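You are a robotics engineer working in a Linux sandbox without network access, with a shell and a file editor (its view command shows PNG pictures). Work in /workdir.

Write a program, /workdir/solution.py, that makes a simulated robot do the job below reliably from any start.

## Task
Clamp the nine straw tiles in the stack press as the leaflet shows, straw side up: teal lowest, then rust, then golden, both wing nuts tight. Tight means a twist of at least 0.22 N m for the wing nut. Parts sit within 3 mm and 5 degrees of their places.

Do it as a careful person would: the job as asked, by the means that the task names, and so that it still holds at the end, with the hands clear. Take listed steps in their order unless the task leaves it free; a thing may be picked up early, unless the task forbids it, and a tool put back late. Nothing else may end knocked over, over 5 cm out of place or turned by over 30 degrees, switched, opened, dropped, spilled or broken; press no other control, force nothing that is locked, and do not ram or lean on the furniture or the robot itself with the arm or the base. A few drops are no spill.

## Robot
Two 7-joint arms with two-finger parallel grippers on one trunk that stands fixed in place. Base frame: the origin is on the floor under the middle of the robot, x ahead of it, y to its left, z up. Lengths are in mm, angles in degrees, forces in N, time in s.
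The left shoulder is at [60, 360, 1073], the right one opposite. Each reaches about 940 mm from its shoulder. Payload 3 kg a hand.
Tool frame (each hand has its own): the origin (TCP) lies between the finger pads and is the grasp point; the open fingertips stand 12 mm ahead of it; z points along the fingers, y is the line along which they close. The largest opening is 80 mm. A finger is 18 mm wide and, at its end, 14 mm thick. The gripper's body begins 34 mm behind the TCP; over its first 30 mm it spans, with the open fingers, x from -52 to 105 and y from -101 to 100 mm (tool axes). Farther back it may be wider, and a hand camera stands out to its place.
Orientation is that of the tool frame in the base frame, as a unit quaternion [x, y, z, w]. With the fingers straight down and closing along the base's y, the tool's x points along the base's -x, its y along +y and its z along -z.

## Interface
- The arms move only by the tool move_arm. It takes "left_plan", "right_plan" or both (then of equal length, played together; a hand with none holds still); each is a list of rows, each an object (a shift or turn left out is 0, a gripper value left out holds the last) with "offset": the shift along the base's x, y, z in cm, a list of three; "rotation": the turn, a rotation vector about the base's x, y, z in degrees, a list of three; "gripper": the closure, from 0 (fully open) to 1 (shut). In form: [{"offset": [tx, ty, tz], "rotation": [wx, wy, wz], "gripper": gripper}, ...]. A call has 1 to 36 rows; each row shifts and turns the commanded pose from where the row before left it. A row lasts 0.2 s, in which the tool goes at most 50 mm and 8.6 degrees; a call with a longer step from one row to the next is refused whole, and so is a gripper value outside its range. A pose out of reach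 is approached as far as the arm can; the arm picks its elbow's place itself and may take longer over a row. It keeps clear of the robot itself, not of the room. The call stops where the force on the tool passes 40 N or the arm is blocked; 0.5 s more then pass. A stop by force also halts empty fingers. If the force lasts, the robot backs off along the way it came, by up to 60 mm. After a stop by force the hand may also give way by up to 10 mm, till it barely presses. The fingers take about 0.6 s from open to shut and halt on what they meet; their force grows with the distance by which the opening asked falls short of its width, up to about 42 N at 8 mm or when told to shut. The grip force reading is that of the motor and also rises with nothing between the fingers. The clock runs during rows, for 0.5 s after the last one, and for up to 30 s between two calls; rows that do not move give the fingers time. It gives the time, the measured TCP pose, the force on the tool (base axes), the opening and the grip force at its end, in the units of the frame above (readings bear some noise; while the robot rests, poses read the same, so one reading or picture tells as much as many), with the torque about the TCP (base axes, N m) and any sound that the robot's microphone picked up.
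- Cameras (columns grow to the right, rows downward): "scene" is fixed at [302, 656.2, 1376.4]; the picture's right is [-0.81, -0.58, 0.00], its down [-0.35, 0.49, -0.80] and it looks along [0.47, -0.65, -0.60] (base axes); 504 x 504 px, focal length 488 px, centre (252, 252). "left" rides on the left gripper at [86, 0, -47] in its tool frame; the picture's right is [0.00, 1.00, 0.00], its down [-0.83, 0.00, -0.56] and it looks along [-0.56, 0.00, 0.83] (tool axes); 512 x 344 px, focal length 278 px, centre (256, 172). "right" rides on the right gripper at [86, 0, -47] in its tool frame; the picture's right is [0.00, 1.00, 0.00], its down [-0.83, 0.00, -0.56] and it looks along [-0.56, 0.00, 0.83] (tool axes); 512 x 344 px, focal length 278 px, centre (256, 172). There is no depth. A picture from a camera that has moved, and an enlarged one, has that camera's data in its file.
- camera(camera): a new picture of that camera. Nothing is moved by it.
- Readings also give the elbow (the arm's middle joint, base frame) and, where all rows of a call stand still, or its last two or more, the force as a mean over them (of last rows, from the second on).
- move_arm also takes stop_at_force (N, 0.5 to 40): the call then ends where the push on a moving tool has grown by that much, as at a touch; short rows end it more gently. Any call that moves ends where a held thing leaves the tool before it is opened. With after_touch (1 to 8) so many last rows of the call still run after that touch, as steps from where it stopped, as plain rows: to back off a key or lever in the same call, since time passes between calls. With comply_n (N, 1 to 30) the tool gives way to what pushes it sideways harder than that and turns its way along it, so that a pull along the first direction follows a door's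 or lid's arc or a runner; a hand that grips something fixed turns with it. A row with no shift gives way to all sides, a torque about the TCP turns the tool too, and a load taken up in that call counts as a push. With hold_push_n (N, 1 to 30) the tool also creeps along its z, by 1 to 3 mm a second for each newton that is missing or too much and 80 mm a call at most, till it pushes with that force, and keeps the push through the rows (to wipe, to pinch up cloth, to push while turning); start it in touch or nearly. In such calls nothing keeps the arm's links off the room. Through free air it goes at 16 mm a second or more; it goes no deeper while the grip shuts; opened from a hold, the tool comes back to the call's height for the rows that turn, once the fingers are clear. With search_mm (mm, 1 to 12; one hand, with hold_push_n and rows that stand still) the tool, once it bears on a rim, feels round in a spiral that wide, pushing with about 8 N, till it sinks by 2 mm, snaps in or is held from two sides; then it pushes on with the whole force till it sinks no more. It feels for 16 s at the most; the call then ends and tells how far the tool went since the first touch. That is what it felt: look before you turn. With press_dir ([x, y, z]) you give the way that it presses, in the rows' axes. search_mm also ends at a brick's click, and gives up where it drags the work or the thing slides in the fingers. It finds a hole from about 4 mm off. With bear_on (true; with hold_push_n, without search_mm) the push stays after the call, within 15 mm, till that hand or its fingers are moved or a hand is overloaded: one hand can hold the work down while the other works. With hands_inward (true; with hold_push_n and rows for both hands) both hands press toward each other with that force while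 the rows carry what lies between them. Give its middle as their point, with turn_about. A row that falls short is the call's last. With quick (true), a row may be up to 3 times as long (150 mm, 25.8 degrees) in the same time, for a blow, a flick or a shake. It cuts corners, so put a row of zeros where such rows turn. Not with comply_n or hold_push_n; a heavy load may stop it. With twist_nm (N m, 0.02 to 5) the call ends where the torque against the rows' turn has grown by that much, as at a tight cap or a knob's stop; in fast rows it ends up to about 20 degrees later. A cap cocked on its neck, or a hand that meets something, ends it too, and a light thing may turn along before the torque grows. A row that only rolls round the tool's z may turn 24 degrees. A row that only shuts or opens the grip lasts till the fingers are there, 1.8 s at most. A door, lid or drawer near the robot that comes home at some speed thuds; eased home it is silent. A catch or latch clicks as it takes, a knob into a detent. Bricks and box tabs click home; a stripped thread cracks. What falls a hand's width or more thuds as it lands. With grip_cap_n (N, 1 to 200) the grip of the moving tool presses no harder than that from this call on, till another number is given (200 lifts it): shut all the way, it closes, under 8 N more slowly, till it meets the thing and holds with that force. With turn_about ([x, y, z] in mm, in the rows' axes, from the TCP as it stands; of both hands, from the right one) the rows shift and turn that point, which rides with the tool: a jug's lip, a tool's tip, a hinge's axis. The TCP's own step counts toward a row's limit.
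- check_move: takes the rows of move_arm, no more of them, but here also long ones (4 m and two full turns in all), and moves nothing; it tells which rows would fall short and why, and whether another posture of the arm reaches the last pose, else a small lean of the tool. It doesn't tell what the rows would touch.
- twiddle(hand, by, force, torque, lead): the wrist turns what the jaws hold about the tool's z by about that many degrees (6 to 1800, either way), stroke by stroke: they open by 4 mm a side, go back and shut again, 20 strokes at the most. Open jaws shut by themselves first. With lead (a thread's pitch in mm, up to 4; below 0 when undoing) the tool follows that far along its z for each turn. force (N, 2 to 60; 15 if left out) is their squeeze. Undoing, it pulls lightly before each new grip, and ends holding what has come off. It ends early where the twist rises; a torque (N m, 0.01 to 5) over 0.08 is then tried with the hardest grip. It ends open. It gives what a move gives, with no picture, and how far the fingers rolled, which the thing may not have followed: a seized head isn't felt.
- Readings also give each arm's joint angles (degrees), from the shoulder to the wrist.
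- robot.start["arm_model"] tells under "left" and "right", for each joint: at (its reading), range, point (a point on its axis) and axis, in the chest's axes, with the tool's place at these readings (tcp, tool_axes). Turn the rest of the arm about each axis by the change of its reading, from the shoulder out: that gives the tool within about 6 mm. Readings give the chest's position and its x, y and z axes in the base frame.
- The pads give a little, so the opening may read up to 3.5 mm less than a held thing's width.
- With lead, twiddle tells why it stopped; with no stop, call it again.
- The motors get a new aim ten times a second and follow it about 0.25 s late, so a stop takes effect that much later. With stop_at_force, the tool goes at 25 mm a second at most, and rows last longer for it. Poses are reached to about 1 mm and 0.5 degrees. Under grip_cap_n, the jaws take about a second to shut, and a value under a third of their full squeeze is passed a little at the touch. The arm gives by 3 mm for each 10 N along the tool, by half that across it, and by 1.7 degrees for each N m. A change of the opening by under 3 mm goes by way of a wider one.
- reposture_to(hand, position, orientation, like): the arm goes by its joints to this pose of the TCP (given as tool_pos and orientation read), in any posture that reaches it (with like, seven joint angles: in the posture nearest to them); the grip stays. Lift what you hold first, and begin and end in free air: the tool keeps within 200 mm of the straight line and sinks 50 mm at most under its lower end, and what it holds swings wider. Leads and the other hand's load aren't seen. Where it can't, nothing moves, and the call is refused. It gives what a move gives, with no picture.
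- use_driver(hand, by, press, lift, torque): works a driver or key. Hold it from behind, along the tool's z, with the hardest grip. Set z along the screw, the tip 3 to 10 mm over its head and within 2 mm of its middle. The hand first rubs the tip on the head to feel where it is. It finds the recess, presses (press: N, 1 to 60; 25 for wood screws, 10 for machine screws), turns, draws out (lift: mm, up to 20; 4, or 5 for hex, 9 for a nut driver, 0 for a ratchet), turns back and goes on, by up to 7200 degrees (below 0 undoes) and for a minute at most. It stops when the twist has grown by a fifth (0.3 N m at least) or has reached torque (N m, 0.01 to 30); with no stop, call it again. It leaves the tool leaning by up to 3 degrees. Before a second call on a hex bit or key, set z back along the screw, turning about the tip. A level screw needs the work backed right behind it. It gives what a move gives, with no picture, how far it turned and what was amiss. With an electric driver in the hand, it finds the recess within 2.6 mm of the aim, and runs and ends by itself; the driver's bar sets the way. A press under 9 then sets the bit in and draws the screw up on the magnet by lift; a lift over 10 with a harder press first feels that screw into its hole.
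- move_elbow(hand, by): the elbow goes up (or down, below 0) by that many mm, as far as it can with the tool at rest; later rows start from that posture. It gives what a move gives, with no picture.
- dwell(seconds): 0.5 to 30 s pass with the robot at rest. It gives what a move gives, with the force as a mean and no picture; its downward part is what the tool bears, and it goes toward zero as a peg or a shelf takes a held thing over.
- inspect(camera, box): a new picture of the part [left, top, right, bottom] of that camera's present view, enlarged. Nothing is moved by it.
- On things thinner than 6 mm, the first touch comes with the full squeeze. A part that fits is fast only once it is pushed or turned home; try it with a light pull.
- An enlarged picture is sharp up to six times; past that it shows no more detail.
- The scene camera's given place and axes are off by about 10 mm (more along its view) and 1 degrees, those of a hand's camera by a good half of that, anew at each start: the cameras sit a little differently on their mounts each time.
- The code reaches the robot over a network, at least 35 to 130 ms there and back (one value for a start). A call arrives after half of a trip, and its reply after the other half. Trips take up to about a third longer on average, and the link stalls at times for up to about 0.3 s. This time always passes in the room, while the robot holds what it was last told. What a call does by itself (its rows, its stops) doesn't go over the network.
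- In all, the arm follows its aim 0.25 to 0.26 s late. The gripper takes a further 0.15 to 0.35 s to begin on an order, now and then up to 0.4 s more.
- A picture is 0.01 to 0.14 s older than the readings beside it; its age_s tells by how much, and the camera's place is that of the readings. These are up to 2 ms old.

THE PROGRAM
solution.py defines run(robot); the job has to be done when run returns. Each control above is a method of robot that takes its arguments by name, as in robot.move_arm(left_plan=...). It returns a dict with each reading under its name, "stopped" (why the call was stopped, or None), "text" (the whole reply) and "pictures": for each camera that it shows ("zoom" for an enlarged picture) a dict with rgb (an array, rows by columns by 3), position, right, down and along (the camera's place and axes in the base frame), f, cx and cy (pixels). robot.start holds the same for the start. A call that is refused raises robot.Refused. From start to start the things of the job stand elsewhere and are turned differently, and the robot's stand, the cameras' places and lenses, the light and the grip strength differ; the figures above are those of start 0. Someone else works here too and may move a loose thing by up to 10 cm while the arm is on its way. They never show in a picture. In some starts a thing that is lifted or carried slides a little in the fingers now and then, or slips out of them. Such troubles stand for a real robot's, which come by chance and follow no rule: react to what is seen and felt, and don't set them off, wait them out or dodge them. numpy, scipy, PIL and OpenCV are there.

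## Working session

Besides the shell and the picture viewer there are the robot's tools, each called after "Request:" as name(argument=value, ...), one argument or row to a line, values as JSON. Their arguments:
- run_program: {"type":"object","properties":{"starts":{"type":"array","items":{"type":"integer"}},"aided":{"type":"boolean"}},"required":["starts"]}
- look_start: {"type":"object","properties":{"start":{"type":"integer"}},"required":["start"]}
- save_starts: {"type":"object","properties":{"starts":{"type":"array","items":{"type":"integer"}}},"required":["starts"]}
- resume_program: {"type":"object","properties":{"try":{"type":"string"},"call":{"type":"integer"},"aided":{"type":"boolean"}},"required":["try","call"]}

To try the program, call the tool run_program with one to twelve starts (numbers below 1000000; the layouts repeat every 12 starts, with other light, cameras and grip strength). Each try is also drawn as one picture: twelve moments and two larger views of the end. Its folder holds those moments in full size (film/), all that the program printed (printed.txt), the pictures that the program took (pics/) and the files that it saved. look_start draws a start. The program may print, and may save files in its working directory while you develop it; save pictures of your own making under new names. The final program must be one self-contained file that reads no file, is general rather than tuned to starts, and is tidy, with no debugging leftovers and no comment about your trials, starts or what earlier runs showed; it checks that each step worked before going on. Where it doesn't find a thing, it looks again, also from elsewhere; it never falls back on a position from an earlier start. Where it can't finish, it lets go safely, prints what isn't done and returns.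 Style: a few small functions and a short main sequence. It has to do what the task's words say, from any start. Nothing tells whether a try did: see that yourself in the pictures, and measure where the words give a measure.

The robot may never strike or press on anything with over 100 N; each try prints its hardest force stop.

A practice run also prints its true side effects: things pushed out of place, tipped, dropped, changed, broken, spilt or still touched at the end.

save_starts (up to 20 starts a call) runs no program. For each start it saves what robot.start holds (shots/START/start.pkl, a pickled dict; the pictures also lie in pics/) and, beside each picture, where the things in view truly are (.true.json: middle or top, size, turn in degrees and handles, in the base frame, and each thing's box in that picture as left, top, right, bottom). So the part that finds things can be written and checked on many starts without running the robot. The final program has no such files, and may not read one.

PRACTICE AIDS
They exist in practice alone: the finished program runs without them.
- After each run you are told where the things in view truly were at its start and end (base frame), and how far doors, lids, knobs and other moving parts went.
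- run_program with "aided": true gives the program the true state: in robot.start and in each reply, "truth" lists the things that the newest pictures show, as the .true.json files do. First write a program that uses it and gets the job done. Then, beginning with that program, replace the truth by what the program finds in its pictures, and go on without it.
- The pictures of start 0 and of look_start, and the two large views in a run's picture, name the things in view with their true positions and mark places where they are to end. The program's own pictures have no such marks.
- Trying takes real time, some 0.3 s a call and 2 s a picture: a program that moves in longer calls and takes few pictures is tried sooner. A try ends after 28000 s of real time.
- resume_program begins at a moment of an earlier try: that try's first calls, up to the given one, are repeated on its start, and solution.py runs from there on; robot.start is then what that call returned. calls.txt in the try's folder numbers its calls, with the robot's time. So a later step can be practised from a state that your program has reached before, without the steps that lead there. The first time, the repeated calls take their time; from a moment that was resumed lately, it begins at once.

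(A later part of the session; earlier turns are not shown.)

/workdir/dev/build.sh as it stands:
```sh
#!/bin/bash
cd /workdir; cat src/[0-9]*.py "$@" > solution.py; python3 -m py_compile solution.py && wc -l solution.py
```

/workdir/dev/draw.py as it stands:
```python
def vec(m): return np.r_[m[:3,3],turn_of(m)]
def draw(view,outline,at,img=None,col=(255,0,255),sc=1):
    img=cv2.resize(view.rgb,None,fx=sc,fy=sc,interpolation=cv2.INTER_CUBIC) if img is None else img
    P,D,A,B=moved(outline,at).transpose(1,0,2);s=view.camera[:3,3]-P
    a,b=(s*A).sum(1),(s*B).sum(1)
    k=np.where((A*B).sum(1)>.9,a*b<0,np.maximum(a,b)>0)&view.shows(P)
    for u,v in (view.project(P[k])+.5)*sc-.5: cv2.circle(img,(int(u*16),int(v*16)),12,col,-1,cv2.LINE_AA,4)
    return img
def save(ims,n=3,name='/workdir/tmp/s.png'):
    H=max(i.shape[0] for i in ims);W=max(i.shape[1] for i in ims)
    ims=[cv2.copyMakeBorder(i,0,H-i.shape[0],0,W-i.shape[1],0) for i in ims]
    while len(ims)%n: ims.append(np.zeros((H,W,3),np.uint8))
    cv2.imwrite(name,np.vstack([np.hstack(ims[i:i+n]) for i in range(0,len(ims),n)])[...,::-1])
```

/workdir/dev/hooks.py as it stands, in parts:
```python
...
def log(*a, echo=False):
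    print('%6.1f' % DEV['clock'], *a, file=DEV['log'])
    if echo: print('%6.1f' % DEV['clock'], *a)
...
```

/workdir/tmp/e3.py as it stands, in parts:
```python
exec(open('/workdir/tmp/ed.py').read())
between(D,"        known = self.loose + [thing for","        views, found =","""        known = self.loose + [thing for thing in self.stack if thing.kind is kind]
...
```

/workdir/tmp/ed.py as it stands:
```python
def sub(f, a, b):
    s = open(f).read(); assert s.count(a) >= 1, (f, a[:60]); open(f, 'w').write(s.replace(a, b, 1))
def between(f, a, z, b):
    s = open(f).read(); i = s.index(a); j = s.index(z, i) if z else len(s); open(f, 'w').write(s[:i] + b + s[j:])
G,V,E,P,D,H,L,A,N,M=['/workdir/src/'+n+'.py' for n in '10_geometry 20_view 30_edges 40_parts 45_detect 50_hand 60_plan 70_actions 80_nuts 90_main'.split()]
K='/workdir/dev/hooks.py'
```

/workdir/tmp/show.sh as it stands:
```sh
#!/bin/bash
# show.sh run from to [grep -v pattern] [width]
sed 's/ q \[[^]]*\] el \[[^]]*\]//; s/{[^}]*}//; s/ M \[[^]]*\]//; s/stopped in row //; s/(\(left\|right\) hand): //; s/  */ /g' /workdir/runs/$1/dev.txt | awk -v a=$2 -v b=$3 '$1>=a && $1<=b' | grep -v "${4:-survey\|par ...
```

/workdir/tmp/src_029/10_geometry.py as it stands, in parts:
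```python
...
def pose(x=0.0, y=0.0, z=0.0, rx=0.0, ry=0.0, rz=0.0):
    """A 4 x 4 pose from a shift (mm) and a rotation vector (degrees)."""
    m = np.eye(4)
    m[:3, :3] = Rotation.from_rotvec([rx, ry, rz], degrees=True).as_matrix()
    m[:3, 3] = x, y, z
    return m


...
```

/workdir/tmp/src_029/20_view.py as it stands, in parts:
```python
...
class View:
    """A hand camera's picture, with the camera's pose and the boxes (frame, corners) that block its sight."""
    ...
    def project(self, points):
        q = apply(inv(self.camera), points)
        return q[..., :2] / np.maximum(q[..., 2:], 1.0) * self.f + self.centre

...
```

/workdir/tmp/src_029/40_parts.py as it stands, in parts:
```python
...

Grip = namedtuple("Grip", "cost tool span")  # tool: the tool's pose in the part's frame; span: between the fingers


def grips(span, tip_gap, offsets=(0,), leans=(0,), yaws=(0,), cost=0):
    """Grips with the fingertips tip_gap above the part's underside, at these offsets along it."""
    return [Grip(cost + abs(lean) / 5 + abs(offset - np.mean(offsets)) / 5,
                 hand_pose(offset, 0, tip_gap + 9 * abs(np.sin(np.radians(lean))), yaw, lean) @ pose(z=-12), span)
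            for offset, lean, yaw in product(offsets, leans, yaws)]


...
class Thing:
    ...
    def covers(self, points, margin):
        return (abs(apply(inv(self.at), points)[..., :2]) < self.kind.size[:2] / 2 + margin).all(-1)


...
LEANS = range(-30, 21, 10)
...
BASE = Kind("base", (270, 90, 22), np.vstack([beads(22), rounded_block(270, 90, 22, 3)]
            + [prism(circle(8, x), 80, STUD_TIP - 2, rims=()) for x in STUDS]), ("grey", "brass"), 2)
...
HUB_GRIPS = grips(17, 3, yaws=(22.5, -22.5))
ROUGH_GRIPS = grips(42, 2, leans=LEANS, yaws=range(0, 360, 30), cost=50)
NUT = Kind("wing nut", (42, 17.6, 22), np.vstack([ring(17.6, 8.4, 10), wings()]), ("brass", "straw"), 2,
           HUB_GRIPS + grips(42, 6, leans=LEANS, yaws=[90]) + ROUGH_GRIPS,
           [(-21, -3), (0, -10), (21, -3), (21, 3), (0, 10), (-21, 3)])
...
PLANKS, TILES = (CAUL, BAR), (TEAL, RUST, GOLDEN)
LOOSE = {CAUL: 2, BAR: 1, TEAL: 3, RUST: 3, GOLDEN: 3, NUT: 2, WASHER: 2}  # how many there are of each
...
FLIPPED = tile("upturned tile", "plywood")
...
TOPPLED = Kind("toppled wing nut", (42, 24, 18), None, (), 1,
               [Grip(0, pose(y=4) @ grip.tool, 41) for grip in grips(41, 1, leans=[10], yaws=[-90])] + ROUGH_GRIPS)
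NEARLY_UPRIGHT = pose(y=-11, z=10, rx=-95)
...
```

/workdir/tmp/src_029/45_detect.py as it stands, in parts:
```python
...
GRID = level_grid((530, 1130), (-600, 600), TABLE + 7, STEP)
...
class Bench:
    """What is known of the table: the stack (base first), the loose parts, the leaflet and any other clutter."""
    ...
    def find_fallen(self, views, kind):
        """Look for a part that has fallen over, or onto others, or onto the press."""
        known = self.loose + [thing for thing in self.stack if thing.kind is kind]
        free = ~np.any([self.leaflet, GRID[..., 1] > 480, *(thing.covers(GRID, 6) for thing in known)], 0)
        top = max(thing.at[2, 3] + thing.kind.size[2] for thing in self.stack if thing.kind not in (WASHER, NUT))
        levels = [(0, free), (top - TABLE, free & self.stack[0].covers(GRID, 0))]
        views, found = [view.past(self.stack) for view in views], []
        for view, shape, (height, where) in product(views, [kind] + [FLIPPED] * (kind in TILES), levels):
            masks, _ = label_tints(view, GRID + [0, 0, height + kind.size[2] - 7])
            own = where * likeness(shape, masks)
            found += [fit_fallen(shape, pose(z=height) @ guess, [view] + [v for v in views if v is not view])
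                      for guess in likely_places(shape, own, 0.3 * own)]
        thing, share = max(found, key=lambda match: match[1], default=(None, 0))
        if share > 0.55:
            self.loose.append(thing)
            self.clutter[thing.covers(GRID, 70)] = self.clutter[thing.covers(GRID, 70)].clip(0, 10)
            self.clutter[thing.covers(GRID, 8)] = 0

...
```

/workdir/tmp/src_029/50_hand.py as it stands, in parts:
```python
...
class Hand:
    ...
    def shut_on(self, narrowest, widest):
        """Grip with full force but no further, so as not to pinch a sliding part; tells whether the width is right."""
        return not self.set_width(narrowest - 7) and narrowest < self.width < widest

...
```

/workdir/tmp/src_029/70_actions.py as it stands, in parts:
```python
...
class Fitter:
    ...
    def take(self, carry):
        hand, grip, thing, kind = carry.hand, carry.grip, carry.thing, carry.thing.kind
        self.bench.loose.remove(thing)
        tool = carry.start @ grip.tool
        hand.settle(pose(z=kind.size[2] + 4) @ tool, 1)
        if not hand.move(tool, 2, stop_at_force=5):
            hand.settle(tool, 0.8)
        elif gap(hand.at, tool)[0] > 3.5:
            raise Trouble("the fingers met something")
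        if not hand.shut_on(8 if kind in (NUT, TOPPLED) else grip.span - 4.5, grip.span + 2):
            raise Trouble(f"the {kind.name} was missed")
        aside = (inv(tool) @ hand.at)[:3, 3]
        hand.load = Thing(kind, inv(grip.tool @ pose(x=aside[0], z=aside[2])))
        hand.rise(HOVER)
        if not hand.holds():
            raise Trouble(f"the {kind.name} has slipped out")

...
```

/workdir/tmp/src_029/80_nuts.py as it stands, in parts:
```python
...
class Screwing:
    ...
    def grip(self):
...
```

```bash
cd /workdir; tmp/show.sh 029_start111 948 963 zzz 110; tmp/show.sh 029_start111 553 558 zzz 110; tmp/show.sh 024_start110 960 970 zzz 110; tmp/show.sh 029_start111 1259 1275 zzz 110;  tmp/show.sh 029_start111 1440 1456 zzz 110
```

```text
 948.2 l take.shut_on 4 [594.3 -11.6 754. -38. 10. -0.2] w 39.0 F [-0.1 0.2 0.2] 
 950.0 l take.rise 6 [594.7 -12. 799.6 -38. 10. -0.2] w 39.4 F [-0. 0.1 0.3] 
 950.0 stand up
 955.5 l stand_up.go 24 [ 769.6 1.6 938.8 -169.7 -0. 0.3] w 39.3 F [ 0.4 0. -0.1] 
 956.7 l stand_up.go 3 [ 769.6 0.4 940.7 -170.2 -0.1 -0.2] w 39.3 F [ 0.3 -0.2 -0.2] 
 962.1 l set_down.go 18 [ 774.6 -7. 879.1 -171.5 -70.7 1.3] w 0.2 F [-1. -0.2 -1.3] 16 the held thing left the
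 962.1 TROUBLE the left hand did not get where it should (16 the held thing left the tool; the commanded pose 
 553.1 l take.shut_on 4 [588.5 -25.3 754.5 -44.9 9.7 0.1] w 39.5 F [0.1 0.3 0. ] 
 555.0 l take.rise 6 [588. -25.2 798.4 -44.9 9.7 0.1] w 39.5 F [-0.2 0.4 -0.6] 
 555.0 stand up
 558.0 l stand_up.go 23 [659. -16. 856.3 -94.1 5.9 -0.3] w 0.1 F [ 0.6 0. -0.6] 12 the held thing left the too
 558.0 TROUBLE the left hand did not get where it should (12 the held thing left the tool; the commanded pose 
 960.4 l take.set_width 4 [ 597.4 224.8 754.1 -151.9 9.9 0. ] w 39.8 F [-0.1 -0.1 -0.2] 
 962.2 l take.rise 6 [ 596.9 224.3 799. -151.8 10. 0.4] w 39.8 F [ 0. 0.3 -0.1] 
 962.2 stand up
 966.1 l stand_up.go 16 [ 773.7 20.6 940. -167.6 0. -0.3] w 39.8 F [ 0.1 -0.1 0.5] 
 969.4 l set_down.go 18 [ 771.1 21. 886.2 -167.9 -44.4 -0.1] w 0.2 F [-0.5 -0.5 -1.3] 12 the held thing left t
 969.4 TROUBLE the left hand did not get where it should (12 the held thing left the tool; the commanded pose 
1259.5 l take.shut_on 4 [ 596.7 -119.2 753.6 -12.1 9.8 0.1] w 38.9 F [-0. 0. 0.] 
1261.3 l take.rise 6 [ 597.6 -119.3 798.3 -12.1 9.8 0.1] w 38.9 F [-0.1 -0.1 -0.1] 
1261.3 stand up
1267.7 l stand_up.go 28 [ 769.7 -0.3 942.7 -169.7 -0.2 0.2] w 38.9 F [ 0.3 0.3 -0. ] 
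1268.9 l stand_up.go 3 [ 769.8 -0.2 939.9 -170.2 0.3 0. ] w 38.6 F [ 0. 0.1 -0.8] 
1275.0 l set_down.go 18 [ 777.8 -7.2 878.7 -168.5 -85. -1.6] w 38.6 F [-0.1 0.1 -0.1] 
1440.2 l take.shut_on 4 [564.2 202.2 754.3 -23.4 9.7 -0.2] w 39.0 F [0.1 0.1 0. ] 
1442.0 l take.rise 6 [563.2 200.3 798.9 -23.4 9.7 -0.2] w 39.0 F [-0.1 -0.1 -0.2] 
1442.0 stand up
1447.9 l stand_up.go 26 [ 769.7 -0.1 938.9 -169.7 -0.1 0.2] w 39.0 F [-0.1 0.1 0.3] 
1452.5 l set_down.go 18 [ 777. -5.8 881.3 -175. -84.7 5. ] w 39.1 F [-0.1 -0. -0. ] 
1453.9 l set_down.go 4 [ 775.9 -9.3 837.5 -172.1 -85.2 2.1] w 39.1 F [-0.1 0.1 -0.4] 
1455.1 l set_down.go 3 [ 779. -7.7 837.6 -172.1 -85.2 2.1] w 39.1 F [-0.4 -0.1 -0.4] 
```

```bash
cd /workdir; cat > tmp/t2.py <<'E'
exec(open('/workdir/tmp/common.py').read())
def load_fallen(f):
    name,vs,st,lo,cl,lf=pickle.load(open(f,'rb')); K={k.name:k for k in (BASE,TOPPLED,FLIPPED,*LOOSE)};T=lambda ts:[Thing(K[n],a) for n,a in ts];b=Bench()
    b.stack,b.loose,b.clutter,b.leaflet=T(st),T(lo),cl,lf; views=[]
    for rgb,ff,c,cam,bl in vs:
        v=View.__new__(View);v.rgb,v.f,v.centre,v.camera,v.blockers=rgb,ff,c,cam,bl;v.shades=np.log(rgb.astype(np.float32)+40);views.append(v)
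    return K[name],b,views
if __name__=='__main__':
    kind,b,views=load_fallen(sys.argv[1]); p=np.array(eval(sys.argv[2]))
    print([(t.kind.name[:4],vec(t.at)[:3].round()) for t in b.loose if t.kind in TILES])
    ims=[]
    for v in views:
        u=v.project(p).astype(int); im=cv2.copyMakeBorder(v.rgb,50,50,50,50,0); u=np.clip(u,0,[511,343]); ims.append(cv2.resize(im[u[1]:u[1]+100,u[0]:u[0]+100],None,fx=3,fy=3,interpolation=cv2.INTER_CUBIC))
    cv2.imwrite('/workdir/tmp/s.jpg',np.hstack(ims)[...,::-1])
    f0=fit_fallen
    def fit_fallen(k,g,vs):
        t,s=f0(k,g,vs); print(k.name,vec(g).round(),vec(t.at).round(),round(s,2)); return t,s
    b.find_fallen(views,kind)
E
python3 tmp/t2.py runs/029_start212/fallen018.pkl "[771,-194,762]"
```

```text
[('teal', array([ 927., -353.,  740.])), ('teal', array([ 738., -314.,  740.])), ('rust', array([ 909., -233.,  740.])), ('gold', array([ 795., -428.,  740.])), ('teal', array([599., 119., 740.])), ('rust', array([ 629., -153.,  740.])), ('rust', array([ 753., -221.,  740.])), ('gold', array([ 831., -229.,  740.]))]
```

View /workdir/tmp/s.jpg

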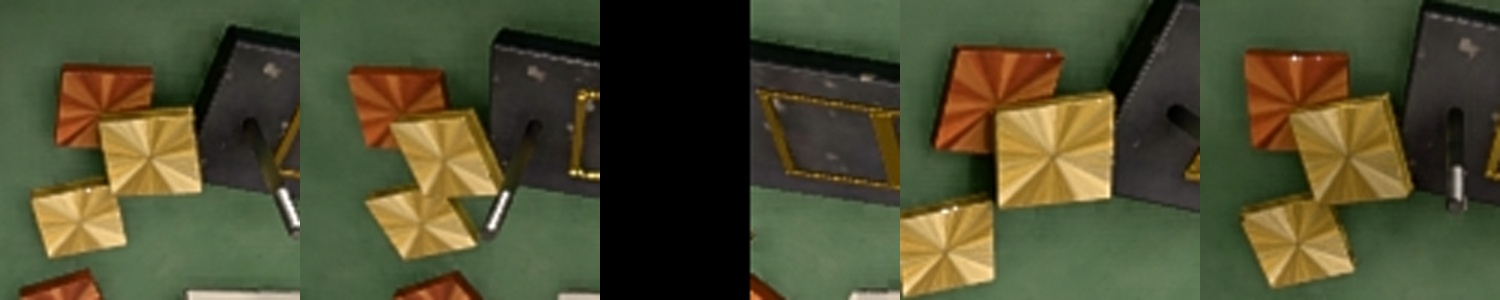

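```bash
cd /workdir; cat > tmp/e1.py <<'E'
exec(open('/workdir/tmp/ed.py').read())
sub(D,'''        free = ~np.any([self.leaflet, GRID[..., 1] > 480, *(thing.covers(GRID, 6) for thing in known)], 0)
''','''        taken = [thing.covers(GRID, 2 if thing.kind is kind else -8) for thing in known]
        free = ~np.any([self.leaflet, GRID[..., 1] > 480, *taken], 0)
''')
E
python3 tmp/e1.py; python3 tmp/t2.py runs/029_start212/fallen018.pkl "[771,-194,762]" | tail -n +2; ls runs/02[3-9]*/fallen*.pkl | wc -l
```

```text
golden tile [ 784. -196.  740.    0.    0.   30.] [ 770. -194.  758.   12.   -5.   13.] 0.88
golden tile [ 780. -200.  740.    0.    0.   45.] [ 773. -194.  756.    3.  -14.   13.] 0.76
golden tile [ 782. -192.  740.    0.    0.   15.] [ 770. -194.  758.   13.   -5.   13.] 0.88
golden tile [ 780. -198.  740.    0.    0.   30.] [ 770. -194.  758.   12.   -5.   13.] 0.88
48
```

```bash
cd /workdir; cat > tmp/t3.py <<'E'
__name__='x'; exec(open('/workdir/tmp/t2.py').read())
new=Bench.find_fallen
src=open('/workdir/tmp/src_029/45_detect.py').read(); ns=dict(globals()); exec(src,ns); old=ns['Bench'].find_fallen
for f in sorted(glob.glob('/workdir/runs/02[3-9]*/fallen*.pkl'))[int(sys.argv[1])::2]:
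    out=[]
    for fn in (old,new):
        try: kind,b,views=load_fallen(f)
        except Exception as e: out=None; break
        n=len(b.loose); fn(b,views,kind); out.append((b.loose[-1].kind.name[:6],vec(b.loose[-1].at).round().astype(int).tolist()) if len(b.loose)>n else None)
    if out: print(f[14:],kind.name,out[1],'same' if (out[0] is None)==(out[1] is None) and (out[0] is None or norm(np.subtract(out[0][1][:3],out[1][1][:3]))<3) else ('OLD',out[0]),flush=True)
E
(python3 tmp/t3.py 0 > tmp/o0.txt 2>&1 & python3 tmp/t3.py 1 > tmp/o1.txt 2>&1; wait); cat tmp/o0.txt tmp/o1.txt | sort | sed 's/fallen//; s/.pkl//'
```

```text
Still running in the background as job /tmp/bash_jobs.1000/b73971fcf5dd (pid 10310).
```

```bash
cd /workdir; cat > tmp/e1.py <<'E'
exec(open('/workdir/tmp/ed.py').read())
sub(P,'''Grip = namedtuple("Grip", "cost tool span")  # tool: the tool's pose in the part's frame; span: between the fingers
''','''# tool: the tool's pose in the part's frame; span: between the fingers; slack: how much less that may turn out
Grip = namedtuple("Grip", "cost tool span slack", defaults=[4.5])
''')
sub(P,'''def grips(span, tip_gap, offsets=(0,), leans=(0,), yaws=(0,), cost=0):''','''def grips(span, tip_gap, offsets=(0,), leans=(0,), yaws=(0,), cost=0):''')
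sub(P,'''ROUGH_GRIPS = grips(42, 2, leans=LEANS, yaws=range(0, 360, 30), cost=50)''','''ROUGH_GRIPS = [grip._replace(slack=34) for grip in grips(42, 2, leans=LEANS, yaws=range(0, 360, 30), cost=50)]''')
sub(P,'''[Grip(0, pose(y=4) @ grip.tool, 41) for grip in grips(41, 1, leans=[10], yaws=[-90])] + ROUGH_GRIPS)''','''[Grip(0, pose(y=2) @ grip.tool, 41) for grip in grips(41, 0.3, leans=[10], yaws=[-90])] + ROUGH_GRIPS)''')
sub(A,'''hand.shut_on(8 if kind in (NUT, TOPPLED) else grip.span - 4.5, grip.span + 2)''','''hand.shut_on(grip.span - grip.slack, grip.span + 2)''')
E
python3 tmp/e1.py;  awk 'length>120{print FILENAME": "FNR": "length}' src/*.py; sleep 240; cat tmp/o0.txt tmp/o1.txt | sort | sed 's/fallen//; s/.pkl//'
```

```text
023_start200/005 teal tile ('upturn', [601, 122, 740, -1, 0, 79]) same
023_start200/009 rust tile ('rust t', [780, -56, 765, 0, 0, -3]) same
023_start200/015 teal tile ('upturn', [655, -31, 744, -7, 9, 61]) same
023_start200/019 caul ('caul', [782, 352, 749, -2, -4, 91]) ('OLD', ('caul', [764, 351, 750, 11, 8, 92]))
023_start200/023 rust tile ('rust t', [728, -194, 749, -18, -15, 72]) same
023_start200/026 rust tile ('rust t', [728, -195, 749, -18, -14, 72]) same
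023_start200/029 rust tile ('rust t', [729, -194, 748, -18, -14, 73]) same
023_start200/032 rust tile ('rust t', [728, -195, 749, -18, -14, 73]) same
023_start206/005 teal tile ('upturn', [602, -177, 741, -5, -4, 82]) same
023_start206/009 rust tile ('rust t', [759, -41, 765, 0, -4, 60]) same
023_start206/013 golden tile ('upturn', [801, -242, 741, -3, -3, 78]) same
024_start211/005 teal tile ('upturn', [601, 119, 740, 0, -1, -5]) same
024_start211/009 rust tile ('rust t', [756, -48, 764, 0, -1, 21]) same
024_start211/013 golden tile ('upturn', [655, -147, 740, 0, -1, 4]) same
024_start211/017 teal tile ('teal t', [701, -26, 744, -19, -21, 85]) same
024_start211/021 caul ('caul', [789, 360, 750, 12, 10, 93]) same
024_start211/027 golden tile ('upturn', [760, 160, 740, 0, -1, -5]) same
026_start45/009 teal tile None same
026_start45/013 teal tile None same
026_start45/024 teal tile None same
026_start45/035 teal tile None same
026_start45/036 teal tile None same
026_start45/037 teal tile None same
026_start45/038 teal tile None same
026_start45/039 teal tile None same
026_start45/040 teal tile None same
026_start45/041 teal tile None same
026_start45/042 teal tile None same
026_start45/043 teal tile None same
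026_start45/044 teal tile None same
026_start45/045 teal tile None same
026_start45/046 teal tile None same
029_start207/006 teal tile ('upturn', [602, -119, 739, -1, -2, 79]) same
029_start207/010 teal tile ('upturn', [607, -178, 740, 0, -1, 44]) same
029_start207/016 rust tile ('rust t', [766, -64, 765, 0, -1, 65]) same
029_start207/025 teal tile ('teal t', [736, -310, 740, -3, -2, 4]) same
029_start207/028 teal tile ('upturn', [689, -47, 744, 11, 18, 63]) ('OLD', None)
029_start207/032 teal tile ('teal t', [725, -54, 758, 0, -8, -12]) same
```

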